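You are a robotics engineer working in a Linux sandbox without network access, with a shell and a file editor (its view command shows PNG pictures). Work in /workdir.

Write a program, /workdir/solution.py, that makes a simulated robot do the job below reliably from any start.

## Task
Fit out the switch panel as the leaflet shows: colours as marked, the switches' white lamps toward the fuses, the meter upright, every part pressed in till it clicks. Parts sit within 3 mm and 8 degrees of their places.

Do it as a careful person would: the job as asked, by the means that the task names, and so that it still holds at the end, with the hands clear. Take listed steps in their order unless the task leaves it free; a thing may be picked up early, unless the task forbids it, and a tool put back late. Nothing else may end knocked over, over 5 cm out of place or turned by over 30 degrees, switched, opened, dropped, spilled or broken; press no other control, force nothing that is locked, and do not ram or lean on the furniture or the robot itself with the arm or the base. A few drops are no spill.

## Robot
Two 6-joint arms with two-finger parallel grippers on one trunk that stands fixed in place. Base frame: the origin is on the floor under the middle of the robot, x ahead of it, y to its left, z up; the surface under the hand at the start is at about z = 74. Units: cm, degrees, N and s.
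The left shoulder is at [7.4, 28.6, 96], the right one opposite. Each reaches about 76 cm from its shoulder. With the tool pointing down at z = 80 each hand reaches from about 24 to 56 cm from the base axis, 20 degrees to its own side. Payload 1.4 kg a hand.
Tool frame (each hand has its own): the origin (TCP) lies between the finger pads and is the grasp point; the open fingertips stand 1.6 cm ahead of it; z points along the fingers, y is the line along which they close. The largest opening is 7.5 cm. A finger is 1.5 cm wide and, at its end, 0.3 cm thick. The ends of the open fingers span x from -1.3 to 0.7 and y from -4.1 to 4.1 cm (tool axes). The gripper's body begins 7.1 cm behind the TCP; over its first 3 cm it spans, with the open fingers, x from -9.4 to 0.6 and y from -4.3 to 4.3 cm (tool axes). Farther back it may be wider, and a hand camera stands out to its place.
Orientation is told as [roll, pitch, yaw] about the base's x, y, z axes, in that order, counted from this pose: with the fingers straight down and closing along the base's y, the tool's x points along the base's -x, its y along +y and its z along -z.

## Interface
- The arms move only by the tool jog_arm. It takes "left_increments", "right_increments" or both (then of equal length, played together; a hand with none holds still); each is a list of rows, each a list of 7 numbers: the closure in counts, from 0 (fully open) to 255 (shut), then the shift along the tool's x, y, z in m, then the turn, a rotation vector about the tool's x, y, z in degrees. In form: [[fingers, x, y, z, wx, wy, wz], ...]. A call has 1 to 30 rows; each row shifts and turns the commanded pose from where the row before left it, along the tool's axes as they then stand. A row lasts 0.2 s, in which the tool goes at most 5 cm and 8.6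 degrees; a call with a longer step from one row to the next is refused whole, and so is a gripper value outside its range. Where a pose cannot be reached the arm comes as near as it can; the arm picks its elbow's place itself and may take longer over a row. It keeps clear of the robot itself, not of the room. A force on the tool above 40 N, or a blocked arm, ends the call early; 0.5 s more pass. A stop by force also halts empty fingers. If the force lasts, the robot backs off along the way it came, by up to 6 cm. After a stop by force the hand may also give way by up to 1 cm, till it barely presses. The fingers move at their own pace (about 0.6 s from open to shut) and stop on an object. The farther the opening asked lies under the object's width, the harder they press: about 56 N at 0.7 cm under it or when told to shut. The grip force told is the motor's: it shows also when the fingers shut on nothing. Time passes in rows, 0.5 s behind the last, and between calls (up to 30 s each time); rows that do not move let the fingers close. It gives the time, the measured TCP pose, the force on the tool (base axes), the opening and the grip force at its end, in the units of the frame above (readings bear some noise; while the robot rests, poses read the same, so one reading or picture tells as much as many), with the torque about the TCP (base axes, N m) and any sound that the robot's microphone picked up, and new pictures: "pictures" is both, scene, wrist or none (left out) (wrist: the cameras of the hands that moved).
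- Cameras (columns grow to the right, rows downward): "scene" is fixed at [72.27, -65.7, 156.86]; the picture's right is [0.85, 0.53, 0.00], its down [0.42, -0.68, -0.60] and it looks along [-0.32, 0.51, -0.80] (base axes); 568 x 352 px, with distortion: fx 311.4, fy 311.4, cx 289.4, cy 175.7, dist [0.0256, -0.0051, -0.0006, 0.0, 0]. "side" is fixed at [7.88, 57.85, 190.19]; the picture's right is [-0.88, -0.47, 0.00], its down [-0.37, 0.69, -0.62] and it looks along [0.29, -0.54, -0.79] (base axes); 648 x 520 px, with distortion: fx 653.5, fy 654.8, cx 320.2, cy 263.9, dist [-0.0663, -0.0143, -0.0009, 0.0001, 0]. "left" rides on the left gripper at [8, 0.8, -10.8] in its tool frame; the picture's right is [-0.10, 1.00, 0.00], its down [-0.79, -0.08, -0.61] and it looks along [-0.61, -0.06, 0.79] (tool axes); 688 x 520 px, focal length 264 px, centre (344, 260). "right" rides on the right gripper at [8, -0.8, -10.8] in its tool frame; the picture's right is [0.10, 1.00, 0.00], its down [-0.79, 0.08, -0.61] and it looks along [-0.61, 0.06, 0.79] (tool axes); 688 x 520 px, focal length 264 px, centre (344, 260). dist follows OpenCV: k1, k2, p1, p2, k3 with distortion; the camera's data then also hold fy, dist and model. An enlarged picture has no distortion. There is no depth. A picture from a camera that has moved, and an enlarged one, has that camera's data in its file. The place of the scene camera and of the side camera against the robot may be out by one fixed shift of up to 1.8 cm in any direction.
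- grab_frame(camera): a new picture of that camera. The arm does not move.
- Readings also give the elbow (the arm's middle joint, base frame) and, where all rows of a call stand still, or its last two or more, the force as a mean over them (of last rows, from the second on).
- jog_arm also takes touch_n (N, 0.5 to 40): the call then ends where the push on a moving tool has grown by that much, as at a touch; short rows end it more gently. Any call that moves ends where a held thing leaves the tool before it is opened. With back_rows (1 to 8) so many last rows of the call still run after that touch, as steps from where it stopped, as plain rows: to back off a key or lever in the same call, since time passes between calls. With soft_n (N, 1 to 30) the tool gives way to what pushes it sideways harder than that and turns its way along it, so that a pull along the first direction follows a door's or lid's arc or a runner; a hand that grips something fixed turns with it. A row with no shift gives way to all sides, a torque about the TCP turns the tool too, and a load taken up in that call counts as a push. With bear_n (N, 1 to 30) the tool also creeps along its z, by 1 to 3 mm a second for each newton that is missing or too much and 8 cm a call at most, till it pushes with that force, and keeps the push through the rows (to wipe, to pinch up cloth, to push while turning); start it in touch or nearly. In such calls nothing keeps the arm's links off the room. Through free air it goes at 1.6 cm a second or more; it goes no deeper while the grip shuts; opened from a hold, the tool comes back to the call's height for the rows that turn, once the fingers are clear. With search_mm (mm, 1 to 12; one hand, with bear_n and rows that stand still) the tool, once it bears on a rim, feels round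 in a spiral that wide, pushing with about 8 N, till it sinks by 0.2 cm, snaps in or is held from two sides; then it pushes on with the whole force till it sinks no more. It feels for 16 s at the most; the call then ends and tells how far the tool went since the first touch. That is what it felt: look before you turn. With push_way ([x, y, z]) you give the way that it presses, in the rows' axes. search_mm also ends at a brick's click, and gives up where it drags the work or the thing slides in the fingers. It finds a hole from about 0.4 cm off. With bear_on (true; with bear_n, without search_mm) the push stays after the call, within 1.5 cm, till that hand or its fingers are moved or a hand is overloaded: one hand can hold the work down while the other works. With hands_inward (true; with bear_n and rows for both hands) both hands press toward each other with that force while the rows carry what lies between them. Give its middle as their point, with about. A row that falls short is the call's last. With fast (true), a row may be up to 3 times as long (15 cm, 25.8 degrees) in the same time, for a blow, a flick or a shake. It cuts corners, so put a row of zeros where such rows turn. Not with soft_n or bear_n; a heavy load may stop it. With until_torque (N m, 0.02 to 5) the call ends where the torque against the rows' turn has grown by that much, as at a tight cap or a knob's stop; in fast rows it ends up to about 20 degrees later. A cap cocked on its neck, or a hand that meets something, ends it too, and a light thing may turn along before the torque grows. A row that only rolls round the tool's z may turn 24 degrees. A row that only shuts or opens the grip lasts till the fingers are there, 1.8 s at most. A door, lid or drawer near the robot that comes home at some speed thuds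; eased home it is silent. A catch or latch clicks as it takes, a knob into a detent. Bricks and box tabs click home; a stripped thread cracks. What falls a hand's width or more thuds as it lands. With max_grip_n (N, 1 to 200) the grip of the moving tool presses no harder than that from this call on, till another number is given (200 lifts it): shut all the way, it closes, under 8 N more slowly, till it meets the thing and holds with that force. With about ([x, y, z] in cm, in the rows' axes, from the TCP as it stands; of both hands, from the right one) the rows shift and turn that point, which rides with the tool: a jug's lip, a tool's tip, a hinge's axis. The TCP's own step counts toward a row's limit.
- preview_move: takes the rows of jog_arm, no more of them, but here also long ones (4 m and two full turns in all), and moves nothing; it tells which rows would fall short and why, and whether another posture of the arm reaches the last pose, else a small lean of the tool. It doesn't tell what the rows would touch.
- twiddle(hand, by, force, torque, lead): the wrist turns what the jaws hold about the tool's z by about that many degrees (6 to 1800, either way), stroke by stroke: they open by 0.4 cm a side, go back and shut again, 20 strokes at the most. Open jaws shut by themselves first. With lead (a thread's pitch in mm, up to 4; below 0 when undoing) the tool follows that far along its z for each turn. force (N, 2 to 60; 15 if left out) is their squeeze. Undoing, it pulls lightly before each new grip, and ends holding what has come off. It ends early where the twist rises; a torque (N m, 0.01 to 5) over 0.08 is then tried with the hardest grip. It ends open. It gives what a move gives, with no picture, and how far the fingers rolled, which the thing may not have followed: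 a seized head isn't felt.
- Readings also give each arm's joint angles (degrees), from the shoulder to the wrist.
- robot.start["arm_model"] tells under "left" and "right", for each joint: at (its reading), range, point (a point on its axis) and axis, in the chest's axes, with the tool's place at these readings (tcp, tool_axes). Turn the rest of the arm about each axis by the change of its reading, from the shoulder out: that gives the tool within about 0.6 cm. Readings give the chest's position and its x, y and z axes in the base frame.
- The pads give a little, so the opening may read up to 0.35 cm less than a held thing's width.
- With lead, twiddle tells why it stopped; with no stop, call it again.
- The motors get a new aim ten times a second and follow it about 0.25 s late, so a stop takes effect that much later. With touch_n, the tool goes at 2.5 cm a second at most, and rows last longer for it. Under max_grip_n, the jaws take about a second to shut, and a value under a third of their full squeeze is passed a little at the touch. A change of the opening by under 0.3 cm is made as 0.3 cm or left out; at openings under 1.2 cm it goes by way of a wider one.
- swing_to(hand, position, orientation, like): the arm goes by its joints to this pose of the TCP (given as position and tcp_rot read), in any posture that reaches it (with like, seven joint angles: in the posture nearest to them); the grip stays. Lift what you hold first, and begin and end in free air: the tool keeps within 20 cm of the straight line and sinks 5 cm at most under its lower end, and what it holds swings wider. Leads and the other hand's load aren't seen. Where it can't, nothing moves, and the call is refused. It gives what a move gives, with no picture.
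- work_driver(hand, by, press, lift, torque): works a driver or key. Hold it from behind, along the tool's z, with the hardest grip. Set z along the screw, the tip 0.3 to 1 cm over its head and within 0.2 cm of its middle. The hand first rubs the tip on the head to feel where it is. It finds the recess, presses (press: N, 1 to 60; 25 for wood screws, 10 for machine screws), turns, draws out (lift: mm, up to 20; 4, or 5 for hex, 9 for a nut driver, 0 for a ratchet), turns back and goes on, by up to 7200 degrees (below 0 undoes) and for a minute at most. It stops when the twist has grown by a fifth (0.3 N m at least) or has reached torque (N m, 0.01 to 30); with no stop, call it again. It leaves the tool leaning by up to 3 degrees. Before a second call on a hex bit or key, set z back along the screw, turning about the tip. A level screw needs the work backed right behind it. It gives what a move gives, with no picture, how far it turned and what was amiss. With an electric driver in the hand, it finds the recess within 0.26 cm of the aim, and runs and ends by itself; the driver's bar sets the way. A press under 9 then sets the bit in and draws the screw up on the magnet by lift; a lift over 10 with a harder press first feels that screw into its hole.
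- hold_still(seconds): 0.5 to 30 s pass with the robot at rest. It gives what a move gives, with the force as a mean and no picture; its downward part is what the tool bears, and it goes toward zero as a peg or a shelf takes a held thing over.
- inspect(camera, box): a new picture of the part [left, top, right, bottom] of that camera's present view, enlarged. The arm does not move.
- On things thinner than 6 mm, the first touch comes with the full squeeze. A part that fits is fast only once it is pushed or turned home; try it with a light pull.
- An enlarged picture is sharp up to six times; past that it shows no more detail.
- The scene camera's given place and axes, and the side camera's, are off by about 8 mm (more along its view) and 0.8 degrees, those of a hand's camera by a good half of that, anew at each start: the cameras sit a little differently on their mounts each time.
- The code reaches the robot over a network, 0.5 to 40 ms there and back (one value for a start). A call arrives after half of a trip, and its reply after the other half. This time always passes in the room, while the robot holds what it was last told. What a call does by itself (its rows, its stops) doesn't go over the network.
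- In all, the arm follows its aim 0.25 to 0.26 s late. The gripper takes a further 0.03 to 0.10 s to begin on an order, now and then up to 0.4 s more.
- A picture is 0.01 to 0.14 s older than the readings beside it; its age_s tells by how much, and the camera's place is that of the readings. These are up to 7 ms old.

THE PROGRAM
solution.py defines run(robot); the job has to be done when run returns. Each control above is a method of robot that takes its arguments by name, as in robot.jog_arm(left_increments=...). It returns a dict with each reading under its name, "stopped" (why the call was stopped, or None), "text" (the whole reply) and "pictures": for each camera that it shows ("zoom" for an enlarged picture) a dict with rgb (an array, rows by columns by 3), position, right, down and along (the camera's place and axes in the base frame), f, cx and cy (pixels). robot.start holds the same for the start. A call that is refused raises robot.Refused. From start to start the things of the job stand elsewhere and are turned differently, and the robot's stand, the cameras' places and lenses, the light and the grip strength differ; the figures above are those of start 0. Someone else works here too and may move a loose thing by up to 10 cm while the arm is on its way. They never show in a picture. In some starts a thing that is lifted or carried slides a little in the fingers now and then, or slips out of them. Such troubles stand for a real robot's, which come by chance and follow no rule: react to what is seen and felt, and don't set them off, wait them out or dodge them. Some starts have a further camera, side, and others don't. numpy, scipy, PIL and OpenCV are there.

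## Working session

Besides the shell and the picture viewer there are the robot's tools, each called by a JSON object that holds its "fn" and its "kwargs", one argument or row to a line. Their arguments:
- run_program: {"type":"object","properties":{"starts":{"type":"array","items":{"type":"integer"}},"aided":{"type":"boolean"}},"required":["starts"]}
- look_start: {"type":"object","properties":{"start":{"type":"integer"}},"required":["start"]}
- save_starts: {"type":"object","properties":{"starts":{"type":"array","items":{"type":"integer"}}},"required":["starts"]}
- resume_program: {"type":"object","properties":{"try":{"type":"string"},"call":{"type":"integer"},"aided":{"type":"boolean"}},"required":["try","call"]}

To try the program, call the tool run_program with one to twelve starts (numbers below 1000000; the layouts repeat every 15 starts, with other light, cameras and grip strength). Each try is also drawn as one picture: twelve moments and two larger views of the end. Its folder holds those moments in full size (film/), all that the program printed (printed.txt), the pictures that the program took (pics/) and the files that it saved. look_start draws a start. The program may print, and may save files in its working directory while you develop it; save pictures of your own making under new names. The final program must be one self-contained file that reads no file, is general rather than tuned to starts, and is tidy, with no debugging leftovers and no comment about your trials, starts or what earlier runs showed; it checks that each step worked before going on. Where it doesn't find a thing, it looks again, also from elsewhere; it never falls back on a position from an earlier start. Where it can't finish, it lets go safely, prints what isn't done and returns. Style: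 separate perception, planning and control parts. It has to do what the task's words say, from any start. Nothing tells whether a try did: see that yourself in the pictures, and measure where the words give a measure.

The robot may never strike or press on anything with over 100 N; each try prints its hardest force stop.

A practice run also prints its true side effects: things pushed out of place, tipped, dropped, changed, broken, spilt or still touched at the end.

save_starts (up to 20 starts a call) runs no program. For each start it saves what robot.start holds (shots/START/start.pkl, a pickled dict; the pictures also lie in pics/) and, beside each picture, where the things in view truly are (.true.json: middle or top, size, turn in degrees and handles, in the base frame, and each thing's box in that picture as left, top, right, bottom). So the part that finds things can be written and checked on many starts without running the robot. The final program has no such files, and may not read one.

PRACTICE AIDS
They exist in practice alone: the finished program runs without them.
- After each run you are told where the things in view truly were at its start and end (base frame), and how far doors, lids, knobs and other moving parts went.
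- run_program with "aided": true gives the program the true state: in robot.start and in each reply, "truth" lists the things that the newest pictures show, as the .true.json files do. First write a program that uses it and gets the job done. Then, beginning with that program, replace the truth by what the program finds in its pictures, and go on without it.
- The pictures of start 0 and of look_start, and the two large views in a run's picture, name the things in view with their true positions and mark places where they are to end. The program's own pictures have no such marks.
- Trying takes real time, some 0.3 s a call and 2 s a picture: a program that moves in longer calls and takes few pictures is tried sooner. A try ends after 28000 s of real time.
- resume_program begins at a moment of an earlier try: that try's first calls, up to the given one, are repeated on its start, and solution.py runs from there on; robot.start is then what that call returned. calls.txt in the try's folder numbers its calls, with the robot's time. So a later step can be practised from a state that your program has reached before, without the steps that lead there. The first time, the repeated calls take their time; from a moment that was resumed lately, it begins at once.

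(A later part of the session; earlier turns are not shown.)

```bash
cd /workdir && cat src/a_geometry.py src/c_models.py src/d_catalogue.py
```

```text
"""Fits out the switch panel: fuses, fuse cover, switches, volt meter, power outlet, master key.

Units are cm, degrees and N. Poses are 4x4 matrices; most helpers also take stacks of them.
The file has these parts: geometry, the arms' kinematics, models of the things, perception,
planning, control, and the job itself.
"""
import copy
import itertools

import cv2
import numpy as np
from scipy.linalg import block_diag
from scipy.ndimage import gaussian_filter1d
from scipy.optimize import least_squares
from scipy.spatial import ConvexHull
from scipy.spatial.transform import Rotation

# =============================================================================================
# Geometry
# =============================================================================================

EX, EY, EZ = np.eye(3)


def unit(v):
    v = np.asarray(v, float)
    return v / np.maximum(np.linalg.norm(v, axis=-1, keepdims=True), 1e-12)


def rot(vector):
    """Rotation matrices of rotation vectors in degrees."""
    v = np.radians(np.asarray(vector, float))
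    angle = np.linalg.norm(v, axis=-1)[..., None, None]
    k = np.cross(np.eye(3), unit(v)[..., None, :])
    return np.eye(3) + np.sin(angle) * k + (1 - np.cos(angle)) * (k @ k)


def rotvec(matrix):
    return np.degrees(Rotation.from_matrix(matrix).as_rotvec())


def pose(rotation=np.eye(3), position=(0, 0, 0)):
    rotation, position = np.asarray(rotation, float), np.asarray(position, float)
    out = np.zeros(np.broadcast_shapes(rotation.shape[:-2], position.shape[:-1]) + (4, 4))
    out[..., :3, :3], out[..., :3, 3], out[..., 3, 3] = rotation, position, 1
    return out


def shift(position):
    return pose(position=position)


def turn(axis, angle):
    return pose(rot(np.asarray(angle, float)[..., None] * axis))


def inv(T):
    back = np.swapaxes(T[..., :3, :3], -1, -2)
    return pose(back, -(back @ T[..., :3, 3:])[..., 0])


def apply(T, points):
    """Points (n, 3), or one point, carried by the pose or by each pose of a stack."""
    points = np.asarray(points, float)
    if points.ndim == 1:
        return T[..., :3, :3] @ points + T[..., :3, 3]
    return points @ np.swapaxes(T[..., :3, :3], -1, -2) + T[..., None, :3, 3]


def nudge(twist):
    """Pose of a rotation vector and a shift, six numbers in all."""
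    twist = np.asarray(twist, float)
    return pose(rot(twist[..., :3]), twist[..., 3:])


def twist_of(T):
    return np.concatenate([rotvec(T[..., :3, :3]), T[..., :3, 3]], axis=-1)


def about(point, T):
    """The motion T, carried out about a point."""
    return shift(point) @ T @ shift(-np.asarray(point, float))


def angle_between(a, b):
    return np.degrees(np.arccos(np.clip(np.sum(unit(a) * unit(b), axis=-1), -1, 1)))


def align(a, b):
    """Smallest rotation that takes direction a to direction b."""
    axis = np.cross(a, b)
    if np.linalg.norm(axis) < 1e-9 and np.ndim(axis) == 1:
        axis = np.cross(a, EX if abs(unit(a)[0]) < 0.9 else EY)
    return rot(unit(axis) * angle_between(a, b)[..., None])


def heading(v):
    return np.degrees(np.arctan2(v[..., 1], v[..., 0]))


def ramp(value, low, high):
    """0 at low, 1 at high, and constant beyond them."""
    return np.clip((value - low) / (high - low), 0, 1)


def corners(low, high):
    return np.array(list(itertools.product(*zip(low, high))), float)
# =============================================================================================
# Models of the things
# =============================================================================================


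class Prism:
    """A convex outline drawn up from one height to another. Without thickness it is a print."""

    def __init__(self, colour, outline, bottom, top, bevel=0.0):
        self.colour, self.bottom, self.top, self.bevel = colour, bottom, top, bevel
        self.outline = np.asarray(outline, float)
        self.flat = bottom == top
        ring = np.c_[self.outline, np.zeros(len(outline))]
        self.vertices = np.r_[ring + bottom * EZ, ring + top * EZ]
        self.sides = unit(np.cross(np.roll(ring, -1, axis=0) - ring, EZ))
        self.planes = np.r_[np.c_[self.sides, -np.sum(self.sides * ring, axis=1)],
                            [[0, 0, -1, bottom], [0, 0, 1, -top]]]

    def edges(self):
        """The ends of each edge's core line, and the normals of the faces that meet there."""
        count = len(self.sides)
        before = np.roll(self.sides, 1, axis=0)
        inward = (self.sides + before) / (1 + np.sum(self.sides * before, axis=1, keepdims=True))
        low = self.vertices[:count] - self.bevel * (inward - EZ)
        high = self.vertices[count:] - self.bevel * (inward + EZ)
        for i in range(count):
            j = (i + 1) % count
            if self.flat:
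                yield high[i], high[j], self.sides[i] + 1e3 * EZ, self.sides[i] - 1e3 * EZ
            else:
                yield high[i], high[j], self.sides[i], EZ
                yield low[i], low[j], self.sides[i], -EZ
                yield low[i], high[i], self.sides[i], before[i]


def block(colour, width, depth, bottom, top, at=(0, 0), bevel=0.0):
    outline = np.array([[-1, -1], [1, -1], [1, 1], [-1, 1]]) * [width / 2, depth / 2]
    return Prism(colour, outline + at, bottom, top, bevel)


def disc(colour, diameter, bottom, top, at=(0, 0), bevel=0.0):
    angles = np.radians(np.arange(0, 360, 9))
    outline = diameter / 2 * np.c_[np.cos(angles), np.sin(angles)]
    return Prism(colour, outline + at, bottom, top, bevel)


def frame(colour, width, depth, wall, bottom, top):
    return ([block(colour, width, wall, bottom, top, (0, s * (depth - wall) / 2)) for s in (-1, 1)]
            + [block(colour, wall, depth, bottom, top, (s * (width - wall) / 2, 0)) for s in (-1, 1)])


class Shape:
    """A stack of prisms, with points spread along its edges for fitting it to pictures."""

    def __init__(self, prisms, spacing=0.16):
        self.prisms = prisms
        self.solids = [prism for prism in prisms if not prism.flat]
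        self.vertices = np.concatenate([prism.vertices for prism in self.solids])
        self.low, self.high = self.vertices.min(axis=0), self.vertices.max(axis=0)
        self.centre = (self.low + self.high) / 2
        self.radius = np.linalg.norm(self.vertices - self.centre, axis=1).max()
        rows = []
        for number, prism in enumerate(prisms):
            for start, end, first, second in prism.edges():
                length = np.linalg.norm(end - start)
                count = int(np.clip(length / spacing, 1, 24))
                for part in (np.arange(count) + 1) / (count + 1):
                    rows.append([*start + part * (end - start), *unit(end - start), *first, *second,
                                 prism.bevel, number])
        rows = np.array(rows)
        self.core, self.along, self.first, self.second = np.split(rows[:, :12], 4, axis=1)
        self.bevel, self.owner = rows[:, 12], rows[:, 13].astype(int)
        self.colour = np.array([prism.colour for prism in prisms])[self.owner]
        self.printed = np.array([prism.flat for prism in prisms])[self.owner]


def ray_entry(planes, eye, points, grown=0.0):
    """Share of the way from the eye to each point at which a convex body is met; inf if never."""
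    start = planes[:, :3] @ eye + planes[:, 3] - grown
    slope = (points - eye) @ planes[:, :3].T
    slope[np.abs(slope) < 1e-9] = 1e-9
    share = -start / slope
    near = np.where(slope < 0, share, 0).max(axis=1, initial=0)
    far = np.where(slope > 0, share, np.inf).min(axis=1)
    return np.where(near < far, near, np.inf)


def depth_in(planes, points):
    """How deep each point lies in a convex body; below 0 outside it."""
    return -(np.asarray(points) @ planes[:, :3].T + planes[:, 3]).max(axis=-1)


def moved_planes(T, planes):
    normals = planes[:, :3] @ T[:3, :3].T
    return np.c_[normals, planes[:, 3] - normals @ T[:3, 3]]


def hull_planes(points):
    return np.unique(np.round(ConvexHull(points).equations, 5), axis=0)


def rest_pose(shape, down):
    """The shape on a level top, centred over the origin, on its stable face nearest to down."""
    planes = hull_planes(shape.vertices)
    face = planes[np.argmax(planes[:, :3] @ unit(down))]
    T = pose(align(face[:3], -EZ), [0, 0, -face[3]])
    return shift(-apply(T, shape.centre) * [1, 1, 0]) @ T
# The panel's frame: origin in the middle of its face, x along it, y toward the fuses, z up.
# A part's frame: origin in the middle of the end that goes in first, axes as the panel's.

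TABLE = 74.0
PANEL_HEIGHT = 3.8
RAIL_HEIGHT = 0.95
COLUMNS = (-10.5, -6.5, -2.5, 1.5)
SWITCH_COLOURS = ("yellow", "blue", "green", "red")
FUSE_COLOURS = ("orange", "red", "blue", "yellow")
SWITCH_ROW, FUSE_ROW = -2.0, 4.0
COVER_AT, METER_AT, OUTLET_AT, KEY_AT = (-4.5, FUSE_ROW), (8.8, 3.6), (10.6, -2.0), (5.8, -2.0)


def panel_shape():
    arc = np.radians(np.arange(0, 91, 30))
    outline = [0.57 * np.c_[np.cos(arc + k * np.pi / 2), np.sin(arc + k * np.pi / 2)]
               + np.multiply(signs, [12.92, 6.22])
               for k, signs in enumerate([(1, 1), (-1, 1), (-1, -1), (1, -1)])]
    prisms = [Prism("black", np.concatenate(outline), 0.18 - PANEL_HEIGHT, 0),
              block("hole", 15.4, 1.4, 0, RAIL_HEIGHT, COVER_AT),
              block("hole", 1.245, 0.845, 0, 0, KEY_AT), block("hole", 4.445, 2.445, 0, 0, METER_AT),
              disc("hole", 2.845, 0, 0, OUTLET_AT)]
    for x, switch, fuse in zip(COLUMNS, SWITCH_COLOURS, FUSE_COLOURS):
        prisms += [block("hole", 2.045, 3.645, 0, 0, (x, SWITCH_ROW)),
                   block("hole", 1.945, 0.545, RAIL_HEIGHT, RAIL_HEIGHT, (x, FUSE_ROW)),
                   block(switch, 2.43, 0.43, 0.02, 0.02, (x, -4.6)),
                   block(fuse, 0.84, 0.84, 0.02, 0.02, (x - 0.9, 2.0))]
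    return Shape(prisms, spacing=0.25)


def fuse_shape(colour):
    blades = [block("metal", 0.53, 0.05, 0, 0.675, (x, 0)) for x in (-0.465, 0.465)]
    return Shape([block(colour, 1.88, 0.51, 0.675, 1.9, bevel=0.06)] + blades, spacing=0.09)


def switch_shape(colour):
    return Shape([block(colour, 2.0, 3.58, 0, 2.0, bevel=0.11),
                  block("black", 2.4, 4.2, 1.98, 2.31, bevel=0.1),
                  block(colour, 1.95, 3.36, 2.3, 3.5, bevel=0.2),
                  block("white", 1.17, 0.83, 3.51, 3.51, (0, 0.93))])


def meter_shape():
    scale = [block(colour, 1.24, 0.45, 2.83, 2.83, (x, 0.65))
             for colour, x in (("red", -1.24), ("yellow", 0), ("green", 1.24))]
    return Shape([block("black", 4.4, 2.4, 0, 1.8, bevel=0.11),
                  block("black", 5.0, 3.0, 1.8, 2.8, bevel=0.12),
                  block("white", 4.45, 2.44, 2.82, 2.82)] + scale)


PANEL = panel_shape()
COVER = Shape(frame("white", 16.08, 2.13, 0.29, 0, 0.45) + frame("white", 16.0, 2.05, 0.28, 2.35, 2.38))
OUTLET = Shape([disc("black", 2.8, 0, 1.94, bevel=0.1), disc("black", 3.6, 1.94, 3.0),
                disc("metal", 2.39, 3.0, 3.0), disc("black", 1.95, 3.01, 3.01)])
KEY = Shape([block("red", 2.95, 0.66, 1.92, 3.79, bevel=0.17), disc("red", 2.0, 1.6, 1.92),
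             block("red", 1.17, 0.77, 0, 1.6, bevel=0.08)])
WOODEN_BLOCK = Shape([block("timber", 19.0, 5.0, 0, 1.7), block("hole", 1.3, 0.9, 1.7, 1.7, (7, 0))]
                     + [block("hole", 2.0, 0.6, 1.7, 1.7, (x, 0)) for x in (-7, -3.5, 0, 3.5)], 0.25)

LEAFLET = Shape([Prism("white", [[-9.65, 0], [9.65, 0], [0, 26.5]], -21, 21)], spacing=0.8)


class Kind:
    """A part: its shape, how it may lie, and where and how it goes into the panel.

    rests are the directions that may point down; on the first few, steady, it may be set down.
    jaws are its axes along which it can be gripped, and turns the turns that leave it alike.
    It starts to go in at the height mouth, is home depth lower, and its fit is plug wide.
    """

    def __init__(self, name, shape, at, mouth, depth, plug, rests, steady, jaws, turns=(0, 180),
                 solids=None, squeeze=30, over=False, hollow=0.0, bite=0.0):
        self.name, self.shape, self.colour = name, shape, shape.prisms[0].colour
        self.colours = {self.colour, "white"} if name == "volt meter" else {self.colour}
        self.mouth, self.depth, self.plug = shift([*at, mouth]), depth, np.array(plug)
        self.seat = self.mouth @ shift(-depth * EZ)
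        self.rests = [rest_pose(shape, down) for down in rests]
        self.steady = self.rests[:steady]
        self.jaws, self.turns = jaws, turn(EZ, np.array(turns))
        self.marked = len(turns) == 1
        self.flat = np.min(shape.high - shape.low) < 1
        self.solids, self.squeeze = solids or shape.solids, squeeze
        self.over = over        # it goes over a rail instead of into a hole
        self.hollow = hollow    # the gap that the fingertips leave when they press on its top
        self.bite = bite        # a slender part is pressed home in a grip that covers this much of it
        vertices = np.concatenate([solid.vertices for solid in self.solids])
        self.hull, self.corners = hull_planes(vertices), vertices[ConvexHull(vertices).vertices]
        self.skin = np.r_[self.corners, shape.core[::len(shape.core) // 40]]


def foot_of(kind, T):
    """The height of a part's lowest point."""
    return apply(T, kind.corners)[..., 2].min(axis=-1)


FUSES = [Kind(colour + " fuse", fuse_shape(colour), (x, FUSE_ROW), RAIL_HEIGHT, 0.92, (1.9, 0.5),
              [EY, EX, EZ], 1, (EX, EY, EZ), solids=[block(colour, 1.88, 0.51, 0, 1.9)], bite=0.6)
         for colour, x in zip(FUSE_COLOURS, COLUMNS)]
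FUSE_COVER = Kind("fuse cover", COVER, COVER_AT, RAIL_HEIGHT, RAIL_HEIGHT, (15.4, 1.4),
                  [-EZ, EY, EZ], 2, (EY, EZ), solids=[block("white", 16.0, 2.06, 0, 2.38)],
                  squeeze=15, over=True)
SWITCHES = [Kind(colour + " switch", switch_shape(colour), (x, SWITCH_ROW), 0, 1.98, (2.0, 3.6),
                 [-EZ, (1, 0, -0.1), (-1, 0, -0.1), (0, 1, -0.15), (0, -1, -0.15), EZ], 3,
                 (EX, EY, EZ), turns=(0,)) for colour, x in zip(SWITCH_COLOURS, COLUMNS)]
VOLT_METER = Kind("volt meter", meter_shape(), METER_AT, 0, 1.8, (4.4, 2.4),
                  [-EZ, (0, 1, -0.15), (0, -1, -0.15), (1, 0, -0.15), (-1, 0, -0.15), EZ], 3,
                  (EX, EY, EZ), turns=(0,))
POWER_OUTLET = Kind("power outlet", OUTLET, OUTLET_AT, 0, 1.94, (2.8, 2.8),
                    [-EZ, (0, 1, -0.2), EZ], 2, (EX,), turns=range(0, 360, 20), hollow=2.5)
MASTER_KEY = Kind("master key", KEY, KEY_AT, 0, 1.6, (1.2, 0.8),
                  [(0, 1, 0.35), (0, 1, -0.35), EX, EZ, -EZ], 1, (EX, EY), squeeze=60, bite=1.2)
PARTS = [*FUSES, FUSE_COVER, *SWITCHES, VOLT_METER, POWER_OUTLET, MASTER_KEY]   # the leaflet's order


# The hand, in the tool's frame. A finger's outline as x, z, and its thickness at each z.
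FINGER_OUTLINE = np.array([[0.6, -7.1], [0.6, 1.58], [-0.48, 1.58], [-1.65, 0], [-3.3, -2], [-5, -4],
                           [-9.4, -5.6], [-9.4, -7.1]])
FINGER_THICKNESS = ([-7.1, -5.5, -3.5, -1.5, 0, 1.58], [2.35, 2.35, 1.45, 0.75, 0.42, 0.28])
PALM = corners([-9.4, -4.6, -10.1], [0.6, 4.6, -5.6])
TIP = np.array([0.06, 0, 1.58])
FINGERTIP_CORNERS = corners([-0.48, -0.28, 1.58], [0.6, 0.28, 1.58])       # of the shut hand
WIDEST = 7.5


def finger_points(outline, opening):
    """Points on the inner and outer faces of the two fingers."""
    x, z = outline.T
    thickness = np.interp(z, *FINGER_THICKNESS)
    return [np.concatenate([np.c_[x, side * (opening / 2 + share * thickness), z] for share in (0, 1)])
            for side in (-1, 1)]


def hand_blinds(tool, opening):
    """The fingers and the palm as convex bodies."""
    tips = finger_points(np.r_[FINGER_OUTLINE[1:6], [[0.6, -4]]], opening)
    roots = finger_points(np.r_[FINGER_OUTLINE[[0, 5, 6, 7]], [[0.6, -4]]], opening)
    return [moved_planes(tool, hull_planes(points)) for points in tips + roots + [PALM]]


def dense_outline():
    points = []
    for start, end in zip(FINGER_OUTLINE[:-1], FINGER_OUTLINE[1:]):
        share = 0.0
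        while share < 1:
            points.append(start + share * (end - start))
            share += np.interp(points[-1][1], [-5, 0], [1.6, 0.45]) / np.linalg.norm(end - start)
    return np.array(points + [[-0.3, 0.5], [-0.8, -0.7], [-1.3, -2], [-2, -3.5]])


def doubted(balls):
    """Balls that allow for more doubt the farther they lie from the fingertips."""
    distance = np.linalg.norm((balls[:, :3] - TIP)[:, ::2], axis=1)
    return np.c_[balls[:, :3], balls[:, 3] + 0.04 * np.maximum(distance - 0.6, 0)]


FINGER_BALLS = doubted(np.array([[*point, 0] for points in finger_points(dense_outline(), 0)
                                 for point in points]))
HAND_BALLS = doubted(np.array(
    [[x, y, -8.6, 1.7] for x in (-8.2, -5.7, -3.2, -0.7) for y in (-3.4, -1.1, 1.1, 3.4)]
    + [[-4.4, 0, z, 3.3] for z in (-12, -14.5, -17, -19.5)]
    + [[x, 0, -12.3, 1.0] for x in (0, 2, 4, 6)]
    + [[*point, 0.3] for point in apply(pose(rot(-37.6 * EY), [8.7, 0, -11.8]),
                                        corners([-1, -1.9, -1], [1, 1.9, 1]))]))
LINK_BALLS = {1: [[0, 0, z, 4.5] for z in (8, 14, 20, 26)],
              2: [[x, 0, 6, 4.2] for x in (0, 6, 12, 18, 24.5)],
              3: [[3.5, 0, 0, 4], [7.4, 0, 0, 3.8], [7.4, 0, 4, 3.6], [7.4, 0, 7, 3.6]]}


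def hand_balls(opening):
    """The hand as points with radii, at one opening or at each of several."""
    sides = np.r_[np.repeat([-0.5, 0.5], len(FINGER_BALLS) // 2), np.zeros(len(HAND_BALLS))]
    return np.r_[FINGER_BALLS, HAND_BALLS] + np.multiply.outer(opening, np.outer(sides, [0, 1, 0, 0]))


def carried(T, balls):
    balls = np.asarray(balls, float)
    points = apply(T, balls[..., :3])
    return np.concatenate([points, np.broadcast_to(balls[..., 3:], points.shape[:-1] + (1,))], -1)


def link_balls(frames):
    return np.concatenate([carried(frames[link], balls) for link, balls in LINK_BALLS.items()], -2)
```

```bash
cd /workdir && cat src/e_vision.py src/f1_calibration.py
```

```text
# =============================================================================================
# Perception: pictures, colours, and the fitting of shapes
# =============================================================================================

# Tints, told by log(red / green) and log(blue / green) against the bench's wood:
# direction and its tolerance in degrees, and the strength from which the tint counts.
TINTS = {"red": (0, 28, 0.5), "orange": (-60, 17, 0.45), "yellow": (-90, 11, 0.5),
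         "green": (198, 28, 0.45), "blue": (126, 24, 0.8)}
NEUTRAL = np.array([-0.2, 0.33])
WOOD = np.array([190.0, 152.0, 106.0])


def wood_colour(rgb):
    hsv = cv2.cvtColor(rgb, cv2.COLOR_RGB2HSV)
    wooden = cv2.inRange(hsv, (9, 60, 70), (25, 180, 255)) > 0
    return np.median(rgb[wooden], axis=0) if wooden.mean() > 0.1 else WOOD


def level(colour, logs):
    """A measure that is higher on things of this colour than around them."""
    red, green, blue = np.moveaxis(logs, -1, 0)
    if colour in TINTS:
        way = np.radians(TINTS[colour][0])
        return (red - green) * np.cos(way) + (blue - green) * np.sin(way)
    if colour in ("black", "hole"):
        return -np.maximum(np.maximum(red, green - 0.2), blue - 0.55)
    if colour == "white":
        return np.minimum(np.minimum(red + 0.55, green + 0.35), blue)
    if colour == "timber":
        return 2 * green
    return 2 * (blue - 0.6 * red)


def likeness(colour, logs):
    """From 0 to 1: how surely a pixel has this colour."""
    red, green, blue = np.moveaxis(logs, -1, 0)
    tint = np.stack([red - green, blue - green], axis=-1)
    if colour in TINTS:
        way, tolerance, strength = TINTS[colour]
        off = np.abs((heading(tint) - way + 180) % 360 - 180)
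        return (ramp(level(colour, logs), 0.6 * strength, 1.4 * strength)
                * ramp(off, 1.4 * tolerance, 0.6 * tolerance))
    grey = ramp(np.linalg.norm(tint - NEUTRAL, axis=-1), 0.36, 0.2)
    if colour == "hole":
        return ramp(level(colour, logs), 0.8, 1.3)
    if colour == "black":
        darkness = level(colour, logs)
        return np.maximum(ramp(darkness, 1.0, 1.4), grey * ramp(darkness, 0.3, 0.7))
    if colour == "timber":
        return ramp(np.linalg.norm(tint, axis=-1), 0.25, 0.12) * ramp(green, -0.9, -0.5)
    return grey * (ramp(green, -0.4, 0.0) if colour == "white" else ramp(green, -0.9, -0.5))


class View:
    """A picture, its camera's pose, and the convex bodies that may hide things in it."""

    def __init__(self, rgb, lens, camera, wood, blinds=()):
        self.rgb, self.lens, self.camera, self.wood = rgb, lens, camera, wood
        self.blinds = list(blinds)
        self.eye = camera[:3, 3]
        self.size = np.array(rgb.shape[1::-1])

    def with_blinds(self, blinds):
        return View(self.rgb, self.lens, self.camera, self.wood, self.blinds + list(blinds))

    def logs(self, rgb):
        return np.log(rgb + 12.0) - np.log(self.wood + 12.0)

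    def project(self, points):
        local = apply(inv(self.camera), points)
        return local[..., :2] / np.maximum(local[..., 2:], 1e-3) * self.lens[0, 0] + self.lens[:2, 2]

    def rays(self, pixels):
        flat = (np.asarray(pixels, float) - self.lens[:2, 2]) / self.lens[0, 0]
        return unit(np.concatenate([flat, np.ones_like(flat[..., :1])], -1) @ self.camera[:3, :3].T)

    def on_level(self, pixels, height):
        """Where these pixels' rays meet a level plane."""
        rays = self.rays(pixels)
        return self.eye + rays * ((height - self.eye[2]) / np.minimum(rays[..., 2:], -1e-3))

    def shows(self, points, border=2.0, grown=0.1):
        pixels = self.project(points)
        seen = np.all((pixels > border) & (pixels < self.size - 1 - border), axis=-1)
        for planes in self.blinds:
            seen &= ray_entry(planes, self.eye, points, grown) > 1
        return seen

    def sample(self, pixels):
        pixels = pixels.astype(np.float32)
        if not hasattr(self, "smooth"):
            self.smooth = cv2.GaussianBlur(self.rgb.astype(np.float32), (0, 0), 0.7)
        return cv2.remap(self.smooth, pixels[..., 0], pixels[..., 1], cv2.INTER_LINEAR,
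                         borderMode=cv2.BORDER_REPLICATE)


def outline_points(shape, T, view):
    """The points of the shape's outlines that the view shows, with tangent, outward way, colour."""
    eye = apply(inv(T), view.eye)
    ray = unit(shape.core - eye)
    kept = np.nonzero(np.sum(ray * shape.first, axis=1) * np.sum(ray * shape.second, axis=1) < 0)[0]
    along, owner, colour = shape.along[kept], shape.owner[kept], shape.colour[kept]
    outward = unit(np.cross(along, ray[kept]))
    first, second = shape.first[kept], shape.second[kept]
    outward *= np.sign(np.sum(outward * (first + second), axis=1, keepdims=True))
    face = np.where(np.sum(outward * (first - second), axis=1, keepdims=True) > 0, first, second)
    points = shape.core[kept] + shape.bevel[kept, None] * face
    seen = view.shows(apply(T, points)) & (np.abs(np.sum(along * ray[kept], axis=1)) < 0.99)
    for number, prism in enumerate(shape.prisms):
        if not prism.flat:
            hidden = ray_entry(prism.planes, eye, points, -0.015) < 1
            merged = np.isfinite(ray_entry(prism.planes, eye, points + 0.05 * outward))
            merged &= (colour == prism.colour) & ~shape.printed[kept]
            seen &= (owner == number) | ~(hidden | merged)
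    return points[seen], along[seen], outward[seen], colour[seen]


def find_edges(shape, T, view, reach):
    """Looks across the shape's outlines, up to reach cm to each side, for the picture's edges.

    Gives the outline points, their pixel normals, the pixels found, the pixels per cm there,
    and whether an edge was found.
    """
    points, along, outward, colour = outline_points(shape, T, view)
    if not len(points):
        return points, np.zeros((0, 2)), np.zeros((0, 2)), np.zeros(0), np.zeros(0, bool)
    pixels = view.project(apply(T, points))
    tangent = unit(view.project(apply(T, points + 0.01 * along)) - pixels)
    normal = (view.project(apply(T, points + 0.01 * outward)) - pixels) / 0.01
    normal -= tangent * np.sum(normal * tangent, axis=1, keepdims=True)
    scale, normal = np.linalg.norm(normal, axis=1), unit(normal)
    step = np.maximum(reach * scale / 14, 0.5)
    places = np.arange(-18, 19)
    lines = pixels[:, None] + (step[:, None] * places)[..., None] * normal[:, None]
    rgb = sum(view.sample(lines + side * tangent[:, None]) for side in (-1.5, 0, 1.5)) / 3
    logs = view.logs(rgb)
    levels = np.zeros(rgb.shape[:2])
    for name in set(colour):
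        levels[colour == name] = level(name, logs[colour == name])
    fall = -gaussian_filter1d(levels, 1.6, axis=1, order=1)
    contrast = np.linalg.norm(gaussian_filter1d(rgb, 1.4, axis=1, order=1), axis=2)
    fall[colour == "metal"] = np.abs(fall[colour == "metal"])       # it may mirror light or dark
    merit = np.sqrt(np.clip(fall, 0, None) * contrast) * np.exp(-0.5 * (places / 14) ** 2)
    rough = merit.argmax(axis=1)
    best = np.where(np.abs(places - places[rough, None]) <= 3, contrast, -1).argmax(axis=1)
    best = np.clip(best, 1, len(places) - 2)
    rows = np.arange(len(points))
    before, peak, after = (contrast[rows, best + k] for k in (-1, 0, 1))
    fine = np.clip(0.5 * (before - after) / np.minimum(before - 2 * peak + after, -1e-6), -1, 1)
    found = (peak >= np.maximum(before, after)) & (peak > 1.2) & (fall[rows, rough] > 0.02)
    found &= np.abs(places[best]) < 16
    return points, normal, pixels + ((places[best] + fine) * step)[:, None] * normal, scale, found


class Fit:
    """A fitted pose, its information matrix, and the share of the outlines that bear it out."""

    def __init__(self, T, information, share, count):
        self.pose, self.information, self.share, self.count = T, information, share, count


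def fit_shape(shape, guess, views, spread, reaches=(0.4, 0.25, 0.12, 0.07, 0.05), expected=None,
              axes=np.eye(3)):
    """Moves the shape till its outlines lie on the views' edges.

    spread tells how far the pose may lie from the expected one: degrees about the axes, then cm
    along them at the shape's centre. A seventh unknown takes up the swelling of bright or dark
    things by blur, which would otherwise pass for distance.
    """
    expected = guess if expected is None else expected
    basis = block_diag(axes, axes, 1)
    prior = basis @ np.diag(1 / np.r_[spread, 0.5] ** 2) @ basis.T
    T, swelling = guess, 0.0
    for reach in reaches:
        edges = [find_edges(shape, T, view, reach) for view in views]
        for _ in range(3):
            centre = apply(T, shape.centre)
            rows, misses, scales = [], [], []
            for view, (points, normal, pixels, scale, found) in zip(views, edges):
                world = apply(T, points[found])
                local = apply(inv(view.camera), world)
                normal, depth = normal[found], local[:, 2:]
                slope = np.c_[normal, -np.sum(normal * local[:, :2], axis=1) / depth[:, 0]]
                slope = slope * view.lens[0, 0] / depth @ view.camera[:3, :3].T
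                rows.append(np.c_[np.radians(np.cross(world - centre, slope)), slope,
                                  np.ones(len(world))])
                misses.append(np.sum((pixels[found] - view.project(world)) * normal, axis=1))
                scales.append(scale[found])
            rows, misses, scales = map(np.concatenate, (rows, misses, scales))
            noises = np.hypot(0.6, (0.008 + reach / 8) * scales)
            misses -= swelling
            weight = 1 / (noises ** 2 + misses ** 2) / 4
            information = rows.T @ (weight[:, None] * rows)
            strayed = np.r_[rotvec(T[:3, :3] @ expected[:3, :3].T),
                            centre - apply(expected, shape.centre), swelling]
            step = np.linalg.solve(information + prior, rows.T @ (weight * misses) - prior @ strayed)
            T, swelling = about(centre, nudge(step[:6])) @ T, swelling + step[6]
    count = sum(len(found) for *_, found in edges)
    coupling = information[:6, 6]
    information = information[:6, :6] - np.outer(coupling, coupling) / (information + prior)[6, 6]
    return Fit(T, information, np.sum(np.abs(misses) < np.hypot(1.2, 0.045 * scales)) / max(count, 1), count)


class Patch(View):
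    """The part of a view around a point, as a camera aimed at that point would show it."""

    def __init__(self, view, point, radius, density):
        half = int(radius * density) + 1
        focal = density * np.linalg.norm(point - view.eye)
        axes = align(view.camera[:3, 2], point - view.eye) @ view.camera[:3, :3]
        lens = np.array([[focal, 0, half], [0, focal, half], [0, 0, 1]])
        super().__init__(np.zeros((2 * half + 1,) * 2 + (3,)), lens, pose(axes, view.eye), view.wood)
        grid = np.stack(np.meshgrid(*[np.arange(2 * half + 1)] * 2), axis=-1).reshape(-1, 2)
        points = self.eye + self.rays(grid) * focal / density
        self.rgb = view.sample(view.project(points).reshape(*self.size, 2))
        self.clear = view.shows(points).reshape(self.size).astype(np.float32)
        self.maps = {}

    def likeness(self, colour):
        if colour not in self.maps:
            self.maps[colour] = likeness(colour, self.logs(self.rgb)).astype(np.float32) * self.clear
        return self.maps[colour]

    def paint(self, shape, T):
        """For each colour the pixels where the shape would show it, and the rim around them all."""
        height = apply(inv(T), self.eye)[2]
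        names = sorted(set(shape.colour))
        canvas = np.zeros(self.size, np.uint8)
        for prism in sorted(shape.prisms, key=lambda p: (
                -abs(height - np.clip(height, p.bottom, p.top)), p.flat == (height > p.top))):
            pixels = np.clip(self.project(apply(T, prism.vertices)), -2000, 2000)
            cv2.fillConvexPoly(canvas, cv2.convexHull(np.round(pixels * 8).astype(np.int32)),
                               names.index(prism.colour) + 1, shift=3)
        rim = (cv2.dilate(canvas, np.ones((7, 7))) > 0) & (canvas == 0)
        return {name: canvas == number + 1 for number, name in enumerate(names)}, rim

    def terms(self, shape, T):
        """Pairs of evidence and mask; their products add up to the support for this pose."""
        masks, rim = self.paint(shape, T)
        terms = [(2 * self.likeness(name) - 0.7 * self.clear - 0.3, mask)
                 for name, mask in masks.items()]
        return terms + [(-self.likeness(shape.prisms[0].colour), rim)]

    def support(self, shape, T):
        """How well the colours bear the pose out, from -1 to 1, and the share of it in sight."""
        terms = self.terms(shape, T)
        body = np.any([mask for _, mask in terms[:-1]], axis=0)
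        in_sight = self.clear[body].sum()
        total = sum((evidence * self.clear)[mask].sum() for evidence, mask in terms)
        return total / max(in_sight, 1), in_sight / max(body.sum(), 1)

    def slide(self, shape, T):
        """The level shift of the shape that the colours bear out best, and the support for it."""
        terms = self.terms(shape, T)
        left, top, width, height = cv2.boundingRect(terms[-1][1].astype(np.uint8))
        if not width:
            return -np.inf, T
        window = np.s_[top:top + height, left:left + width]
        total = sum(cv2.matchTemplate(evidence, mask[window].astype(np.float32), cv2.TM_CCORR)
                    for evidence, mask in terms if mask.any())
        _, best, _, corner = cv2.minMaxLoc(total)
        centre = apply(T, shape.centre)
        moved = self.on_level(self.project(centre) + corner - [left, top], centre[2])
        return best, shift(moved - centre) @ T


def patch_for(shape, view, point, slack, fineness=1.0):
    return Patch(view, point, 1.15 * shape.radius + slack, fineness * max(24 / shape.radius, 6))


def rough_poses(shape, rests, view, near, slack, count=4):
    """The likeliest few unlike poses of a shape that rests on a level top close to a point."""
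    patch = patch_for(shape, view, near + EZ * (apply(rests[0], shape.centre)[2]), slack)
    step = 12 if shape.radius < 5 else 4
    tried = []
    for rest, yaw in itertools.product(rests, range(0, 360, step)):
        tried.append(patch.slide(shape, shift(near) @ turn(EZ, yaw) @ rest))
    chosen = []
    for _, T in sorted(tried, key=lambda item: -item[0]):
        if len(chosen) < count and all(np.linalg.norm(rotvec(T[:3, :3].T @ other[:3, :3])) > 2.5 * step
                                       for other in chosen):
            chosen.append(T)
    return chosen
# =============================================================================================
# Perception: calibrating the arms on the panel
# =============================================================================================

JOINT_PLAY = 0.1        # degrees that a joint may lie off its reading by chance


class Sighting:
    """The panel as a hand's camera saw it, and the joint readings that went with it."""

    def __init__(self, chain, q, fit):
        self.chain, self.q = chain, q
        frames = chain.frames(q)
        self.in_camera = inv(frames[-1] @ chain.mount) @ fit.pose
        J = jacobian(frames, apply(fit.pose, PANEL.centre))
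        J[3:] = np.radians(J[3:])
        scatter = np.linalg.inv(fit.information + 1e-3 * np.eye(6)) + JOINT_PLAY ** 2 * J @ J.T
        scatter += np.diag([0.04] * 3 + [0.015] * 3) ** 2
        self.whitening = np.linalg.cholesky(np.linalg.inv(scatter)).T

    def miss(self, panel):
        """How far from the panel the arm, as now calibrated, saw it."""
        seen = self.chain.tool(self.q) @ self.chain.mount @ self.in_camera
        return np.linalg.norm(seen[:3, 3] - panel[:3, 3])


def find_fingertip(view, tool, tip):
    """The camera's ray to a fingertip that stands out against the bench, or None."""
    patch = Patch(view, apply(tool, tip), 1.0, 100)
    patch.clear[:] = 1
    dark = (patch.likeness("black") > 0.5).astype(np.uint8)
    _, labels, stats, _ = cv2.connectedComponentsWithStats(dark)
    if len(stats) != 2 or not dark[-1].any():
        return None
    rows, columns = np.nonzero(dark)
    crest = rows < rows.min() + 8
    if rows.min() < 10 or not 10 < np.ptp(columns[crest]) < 40:
        return None
    ray = patch.rays([columns[crest].mean(), rows.min()])
    return view.camera[:3, :3].T @ ray


def panel_pose(x, y, yaw):
    return pose(rot(yaw * EZ), [x, y, TABLE + PANEL_HEIGHT])


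def levelled(panel):
    return panel_pose(*panel[:2, 3], heading(panel[:3, 0]))


def calibrate(sightings, panel):
    """Sets the arms' errors so that all sightings agree, and gives the panel's pose."""
    chains = list({id(sighting.chain): sighting.chain for sighting in sightings}.values())
    groups = [[s for s in sightings if s.chain is chain] for chain in chains]

    def misses(x):
        panel, out = panel_pose(*x[:3]), []
        for chain, group, errors in zip(chains, groups, np.split(x[3:], len(chains))):
            chain.set_errors(errors)
            seen = (chain.tool(np.array([s.q for s in group])) @ chain.mount
                    @ np.array([s.in_camera for s in group]))
            miss = np.c_[rotvec(seen[:, :3, :3] @ panel[:3, :3].T),
                         apply(seen, PANEL.centre) - apply(panel, PANEL.centre)]
            miss = (np.array([s.whitening for s in group]) @ miss[..., None])[..., 0]
            out += [(miss / (1 + np.mean(miss ** 2, axis=1, keepdims=True) / 9) ** 0.25).ravel(),
                    errors / chain.SPREAD]
            out += [np.cross(apply(inv(chain.mount), tip), ray) / 0.03 for tip, ray in chain.fingertips]
        return np.concatenate(out)

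    start = np.concatenate([[*panel[:2, 3], heading(panel[:3, 0])]] + [c.errors for c in chains])
    best = least_squares(misses, start, method="lm").x
    misses(best)
    return panel_pose(*best[:3])


def most_telling(chain, known, choices):
    """Of these joint angles, the ones at which one more sighting would tell the most."""
    errors, joints = chain.errors, np.concatenate([np.reshape(known, (-1, 6)), choices])
    back = inv(chain.tool(joints) @ chain.mount)
    slopes = []
    for change in np.diag(chain.SPREAD * 0.01):
        chain.set_errors(errors + change)
        slopes.append(twist_of(back @ chain.tool(joints) @ chain.mount) * 100)
    chain.set_errors(errors)
    J = np.stack(slopes, axis=-1) / np.array([0.15] * 3 + [0.06] * 3)[:, None]
    gains = np.swapaxes(J, 1, 2) @ J
    sofar = np.eye(len(errors)) + gains[:len(known)].sum(axis=0)
    return choices[np.argmax(np.linalg.slogdet(sofar + gains[len(known):])[1])]
```

```bash
cd /workdir && cat src/f2_finding.py src/f3_recognising.py
```

```text
# =============================================================================================
# Perception: finding things on the bench
# =============================================================================================

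MAP_STEP = 0.25
MAP_X, MAP_Y = np.arange(20, 92, MAP_STEP), np.arange(-74, 60, MAP_STEP)


def map_points(height):
    return np.stack(np.broadcast_arrays(MAP_X[:, None], MAP_Y, height), axis=-1)


def level_map(view, height, blinds=()):
    """The view's colours on a level grid over the bench, and where the view shows that grid."""
    points = map_points(height)
    seen = view.with_blinds(blinds).shows(points.reshape(-1, 3), grown=0.4).reshape(points.shape[:2])
    return view.logs(view.sample(np.clip(view.project(points), -9, 9999))), seen


def find_panel(view, filled=()):
    """The panel's fit in a wide view, or None. The places of the filled kinds do not count."""
    logs, seen = level_map(view, TABLE + PANEL_HEIGHT)
    dark = likeness("black", logs) * seen * (MAP_X[:, None] > 28) * (MAP_X[:, None] < 72)
    dark = cv2.GaussianBlur(dark.astype(np.float32), (0, 0), 5 / MAP_STEP)
    near = map_points(TABLE)[np.unravel_index(dark.argmax(), dark.shape)]
    shape = Shape([prism for prism in PANEL.prisms if not any(
        np.allclose(prism.outline.mean(axis=0), kind.mouth[:2, 3], atol=0.1) for kind in filled)], 0.25)
    fits = [fit_shape(shape, guess, [view], [5, 5, 8, 3, 3, 3], (1.5, 1, 0.7, 0.4, 0.25, 0.15))
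            for guess in rough_poses(shape, [shift(PANEL_HEIGHT * EZ)], view, near, 7, count=3)]
    best = max(fits, key=lambda fit: fit.share * (fit.count > 150))
    return best if best.share > 0.5 and best.count > 150 else None


def best_placement(evidence, pattern, radius, yaws):
    """The pose on the bench at which a pattern of weights, a function of x and y, scores best."""
    line = np.arange(-radius, radius + MAP_STEP / 2, MAP_STEP)
    grid = np.stack(np.broadcast_arrays(line[:, None], line, 0), axis=-1)
    placements = []
    for yaw in yaws:
        x, y, _ = np.moveaxis(grid @ rot(yaw * EZ), -1, 0)
        weights = pattern(x, y).astype(np.float32)
        scores = cv2.filter2D(evidence.astype(np.float32), -1, weights, borderType=cv2.BORDER_CONSTANT)
        cell = np.unravel_index(scores.argmax(), scores.shape)
        placements.append((scores[cell], pose(rot(yaw * EZ), [MAP_X[cell[0]], MAP_Y[cell[1]], TABLE])))
    return max(placements, key=lambda placement: placement[0])


def find_leaflet(views):
    """The pose of the leaflet, from where its front meets the wood in wide views; or None."""
    logs, seen = map(np.array, zip(*[level_map(view, TABLE) for view in views]))
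    bare = (likeness("timber", logs) * seen).max(axis=0)
    depth, _, width = LEAFLET.high

    def pattern(x, y):
        inside = (np.abs(x + depth - 2) < 2) & (np.abs(y) < width)
        around = (np.abs(x + depth - 0.5) < 3.5) & (np.abs(y) < width + 3) & ~inside
        return around / around.sum() - inside / inside.sum()

    score, T = best_placement((2 * bare - 1) * seen.any(axis=0), pattern, 28, np.arange(-45, 45, 1.0))
    return T @ turn(EX, 90) if score > 1.2 else None


def find_wooden_block(views, blinds):
    """The pose of the wooden block, from its row of dark slots in wide views; or None."""
    logs, seen = map(np.array, zip(*[level_map(view, TABLE + WOODEN_BLOCK.high[2], blinds) for view in views]))
    dark = (ramp(logs[..., 1], 0.1, -0.6) * seen).sum(axis=0) / np.maximum(seen.sum(axis=0), 1)

    def pattern(x, y):
        points = np.stack([x, y, np.ones_like(x)], axis=-1)
        top, *slots = [(points @ prism.planes[:4, [0, 1, 3]].T).max(axis=-1) < 0 for prism in WOODEN_BLOCK.prisms]
        slots = np.any(slots, axis=0)
        rest = (top & ~slots) * (1 + 9 * (np.abs(y) < 0.3))
        return slots / slots.sum() - 1.5 * rest / rest.sum()

    score, T = best_placement(dark, pattern, 10, np.arange(0, 360, 2.0))
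    return T if score > 0.2 else None


def find_blobs(view, colours, blinds):
    """Where a wide view shows these colours: the colour, the place, whether it lies amid wood."""
    logs = view.logs(cv2.GaussianBlur(view.rgb.astype(np.float32), (0, 0), 0.7))
    view, wooden = view.with_blinds(blinds), likeness("timber", logs)
    blobs = []
    for colour in sorted(colours):
        pixels = np.argwhere(likeness(colour, logs) > 0.4)[:, ::-1]
        points = view.on_level(pixels, TABLE + 0.6)
        kept = np.all((points[:, :2] > [MAP_X[0], MAP_Y[0]]) & (points[:, :2] < [MAP_X[-1], MAP_Y[-1]]), axis=1)
        kept[kept] = view.shows(points[kept], grown=0.3)
        pixels, points = pixels[kept], points[kept]
        mask = np.zeros(view.rgb.shape[:2], np.uint8)
        mask[pixels[:, 1], pixels[:, 0]] = 1
        labels = cv2.connectedComponents(cv2.dilate(mask, np.ones((5, 5))))[1]
        depths = apply(inv(view.camera), points)[:, 2]
        areas = depths ** 3 / np.linalg.norm(points - view.eye, axis=1) / view.lens[0, 0] ** 2
        owners = labels[pixels[:, 1], pixels[:, 0]]
        for label in np.unique(owners):
            area, spot = areas[owners == label].sum(), points[owners == label]
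            if (0.2 if colour in TINTS else 1.5) < area < 70 and np.ptp(spot, axis=0).max() < 24:
                inner, outer = (cv2.dilate(np.uint8(labels == label), np.ones((n, n))) for n in (9, 17))
                blobs.append((area, colour, spot.mean(axis=0), wooden[outer > inner].mean() > 0.3))
    return [blob[1:] for blob in sorted(blobs, key=lambda blob: (blob[1] not in TINTS, -blob[0]))]


# =============================================================================================
# Perception: telling the parts and their poses, on the bench, in the hand and in the panel
# =============================================================================================

# How far a pose may stray from the expected one: degrees about three axes, then cm along them.
RESTING = [1.5, 1.5, 15, 1, 1, 0.1]
STAYING = [1, 1, 8, 0.5, 0.5, 0.2]
LEANING = [25, 25, 25, 1, 1, 0.3]
PINCHED = [2, 8, 2, 0.25, 0.1, 0.25]
SLIPPED = [12, 25, 12, 0.6, 0.2, 0.6]
PLUGGED = [4, 4, 2, 0.12, 0.12, 0.8]


class Finding:
    """A part's pose as fitted to a view, and how well outlines and colours bear it out.

    Where it is known which part to expect, very good outlines do without the colours.
    """

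    def __init__(self, kind, guess, view, spread, reach=0.4, least_support=0.1, known=False, **options):
        reaches = [r for r in (0.7, 0.4, 0.25, 0.12, 0.07, 0.05) if r <= reach]
        fit = fit_shape(kind.shape, guess, [view], spread, reaches, **options)
        patch = patch_for(kind.shape, view, apply(fit.pose, kind.shape.centre), 0.3, 2)
        self.kind, self.pose, self.share = kind, fit.pose, fit.share * (fit.count > 25)
        self.support, self.in_sight = patch.support(kind.shape, fit.pose)
        self.score = (self.support + self.share) / 2 * ramp(self.in_sight, 0, 0.3)
        self.sure = self.share > 0.68 and self.support > least_support or self.share > 0.88 and known


def best_of(findings):
    return max(findings, key=lambda finding: finding.score, default=None)


def either_way(kind, T):
    """The pose, and for a part with a mark also the pose with the mark at the other end."""
    return [T, T @ turn(EZ, 180)] if kind.marked else [T]


def leaning_finding(kind, guesses, view, height):
    """The best fit of a part that leans on something, with its foot at this height."""
    tilts = [np.eye(4)] + [turn(rot(angle * EZ) @ EX, 22) for angle in range(0, 360, 60)]
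    finding = best_of(Finding(kind, about(apply(T, kind.shape.centre), tilt) @ T, view, LEANING)
                      for T in guesses for tilt in tilts)
    finding = Finding(kind, finding.pose, view, LEANING)
    ray = apply(finding.pose, kind.shape.centre) - view.eye
    finding.pose = shift(ray / ray[2] * (height - foot_of(kind, finding.pose))) @ finding.pose
    return finding


def resting_finding(kind, view, near, slack):
    """The likeliest pose of a part that lies on a level top, close to a point of that top."""
    guesses = rough_poses(kind.shape, kind.rests, view, near, slack, count=6)
    findings = sorted((Finding(kind, T, view, RESTING) for T in guesses), key=lambda f: -f.score)
    best = findings[0]
    if best.support < 0:
        return best
    slides = (-1.2, -0.6, 0, 0.6, 1.2) if kind.shape.radius > 5 else (0,)
    best = best_of([best] + [Finding(kind, T @ shift(slide * EX), view, RESTING)
                             for T in either_way(kind, best.pose) for slide in slides])
    if best.share < 0.8 and best.support > 0.25:
        leaning = leaning_finding(kind, [finding.pose for finding in findings[:3]], view, near[2])
        if leaning.share > max(best.share + 0.15, 0.8):
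            return leaning
    return best


def recognise(kinds, view, point, slack, tops):
    """The part of these kinds that the view shows near a point, on the table or on one of the tops.

    tops are pairs of a height and the convex body whose top it is.
    """
    nears = [view.on_level(view.project(point), height + 0.6) - 0.6 * EZ for height, _ in tops]
    nears = [near for near, (_, planes) in zip(nears, tops)
             if depth_in(planes, near - 0.2 * EZ) > -slack / 2]
    nears.append(view.on_level(view.project(point), TABLE + 0.6) - 0.6 * EZ)
    findings = [resting_finding(kind, view, near, slack + 0.3 * kind.shape.radius)
                for kind in kinds for near in nears]

    def borne(finding):
        x, y, _ = apply(finding.pose, finding.kind.shape.centre)
        under = [height for height, planes in tops if depth_in(planes, [x, y, height - 0.2]) > 0]
        return abs(foot_of(finding.kind, finding.pose) - max(under, default=TABLE)) < 0.6

    return best_of(finding for finding in findings if finding.sure and finding.in_sight > 0.5 and borne(finding))


def track(kind, guess, view):
    """The fit of a part that has stayed about where it was."""
    _, slid = patch_for(kind.shape, view, apply(guess, kind.shape.centre), 1.4).slide(kind.shape, guess)
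    return best_of(Finding(kind, T, view, STAYING, reach, known=True) for T in (guess, slid) for reach in (0.25, 0.7))


def pinched(kind, in_hand, grasp, square):
    """A part's pose in the hand after the jaws have centred it, and maybe squared it up."""
    along = in_hand[1, :3]
    axis = np.sign(along) * (np.abs(along) == np.abs(along).max())
    planned = angle_between(grasp[:3, 1], axis) < 1
    T = about(TIP, pose(align(in_hand[:3, :3] @ axis, EY))) @ in_hand if square or planned else in_hand
    return shift(-apply(T, apply(grasp, TIP) if planned else kind.shape.centre)[1] * EY) @ T


def held_finding(kind, guess, view, tool):
    """The fit of a part in the hand; it may have slid or swung, and its colours may be in shade."""
    options = dict(least_support=-0.6, known=True, axes=tool[:3, :3])
    best = best_of(Finding(kind, guess, view, PINCHED, reach, **options) for reach in (0.25, 0.7))
    if best.share < 0.8:
        moves = [nudge(twist * size) for twist in np.diag([0, 18, 0, 0.5, 0, 0.5])[[1, 3, 5]] for size in (-2, -1, 1, 2)]
        other = best_of(Finding(kind, tool @ about(TIP, move) @ inv(tool) @ guess, view, SLIPPED, **options) for move in moves)
        if other.sure and other.score > best.score + 0.1:
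            return other
    return best


def plugged_finding(kind, panel, view):
    """The fit of a part that stands in its place in the panel, at whatever depth."""
    guesses = [panel @ kind.mouth @ shift(-depth * EZ) for depth in np.arange(kind.depth, 0, -0.35)]
    return best_of(Finding(kind, T, view, PLUGGED, 0.25, axes=panel[:3, :3]) for T in guesses)


def stuck_finding(kind, panel, view):
    """The fit of a part that has stuck at a slant in the mouth of its place."""
    return best_of(Finding(kind, panel @ kind.mouth @ turn(axis, angle) @ shift(-0.2 * EZ), view, LEANING)
                   for axis in (EX, EY) for angle in (-24, -12, 12, 24))


def near_panel(panel, view):
    """The panel's pose as this view shows it, if it has stayed about where it was; else None."""
    for reaches in ((0.25, 0.12, 0.07), (1.5, 1, 0.7, 0.4, 0.25, 0.12, 0.07)):
        fit = fit_shape(PANEL, panel, [view], [0.6, 0.6, 4, 1.5, 1.5, 0.15], reaches)
        if fit.share > 0.62 and fit.count > 80:
            return fit.pose
    return None


def settled(kind, T):
    """The pose in which a part that is let go in this pose, just over the table, comes to rest."""
    rest = rest_pose(kind.shape, -T[2, :3])
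    tipped = align(T[:3, :3] @ rest[2, :3], EZ) @ T[:3, :3]
    return pose(tipped @ rest[:3, :3].T, [*apply(T, kind.shape.centre)[:2], TABLE]) @ rest


def grounded(kind, T):
    """A part's pose as seen, rid of the slight errors that would have it hang over the table or sink in."""
    foot = foot_of(kind, T) - TABLE
    if abs(foot) > 0.7:
        return T
    rest = settled(kind, T)
    return rest if angle_between(rest[2, :3], T[2, :3]) < 6 else shift(-foot * EZ) @ T
```

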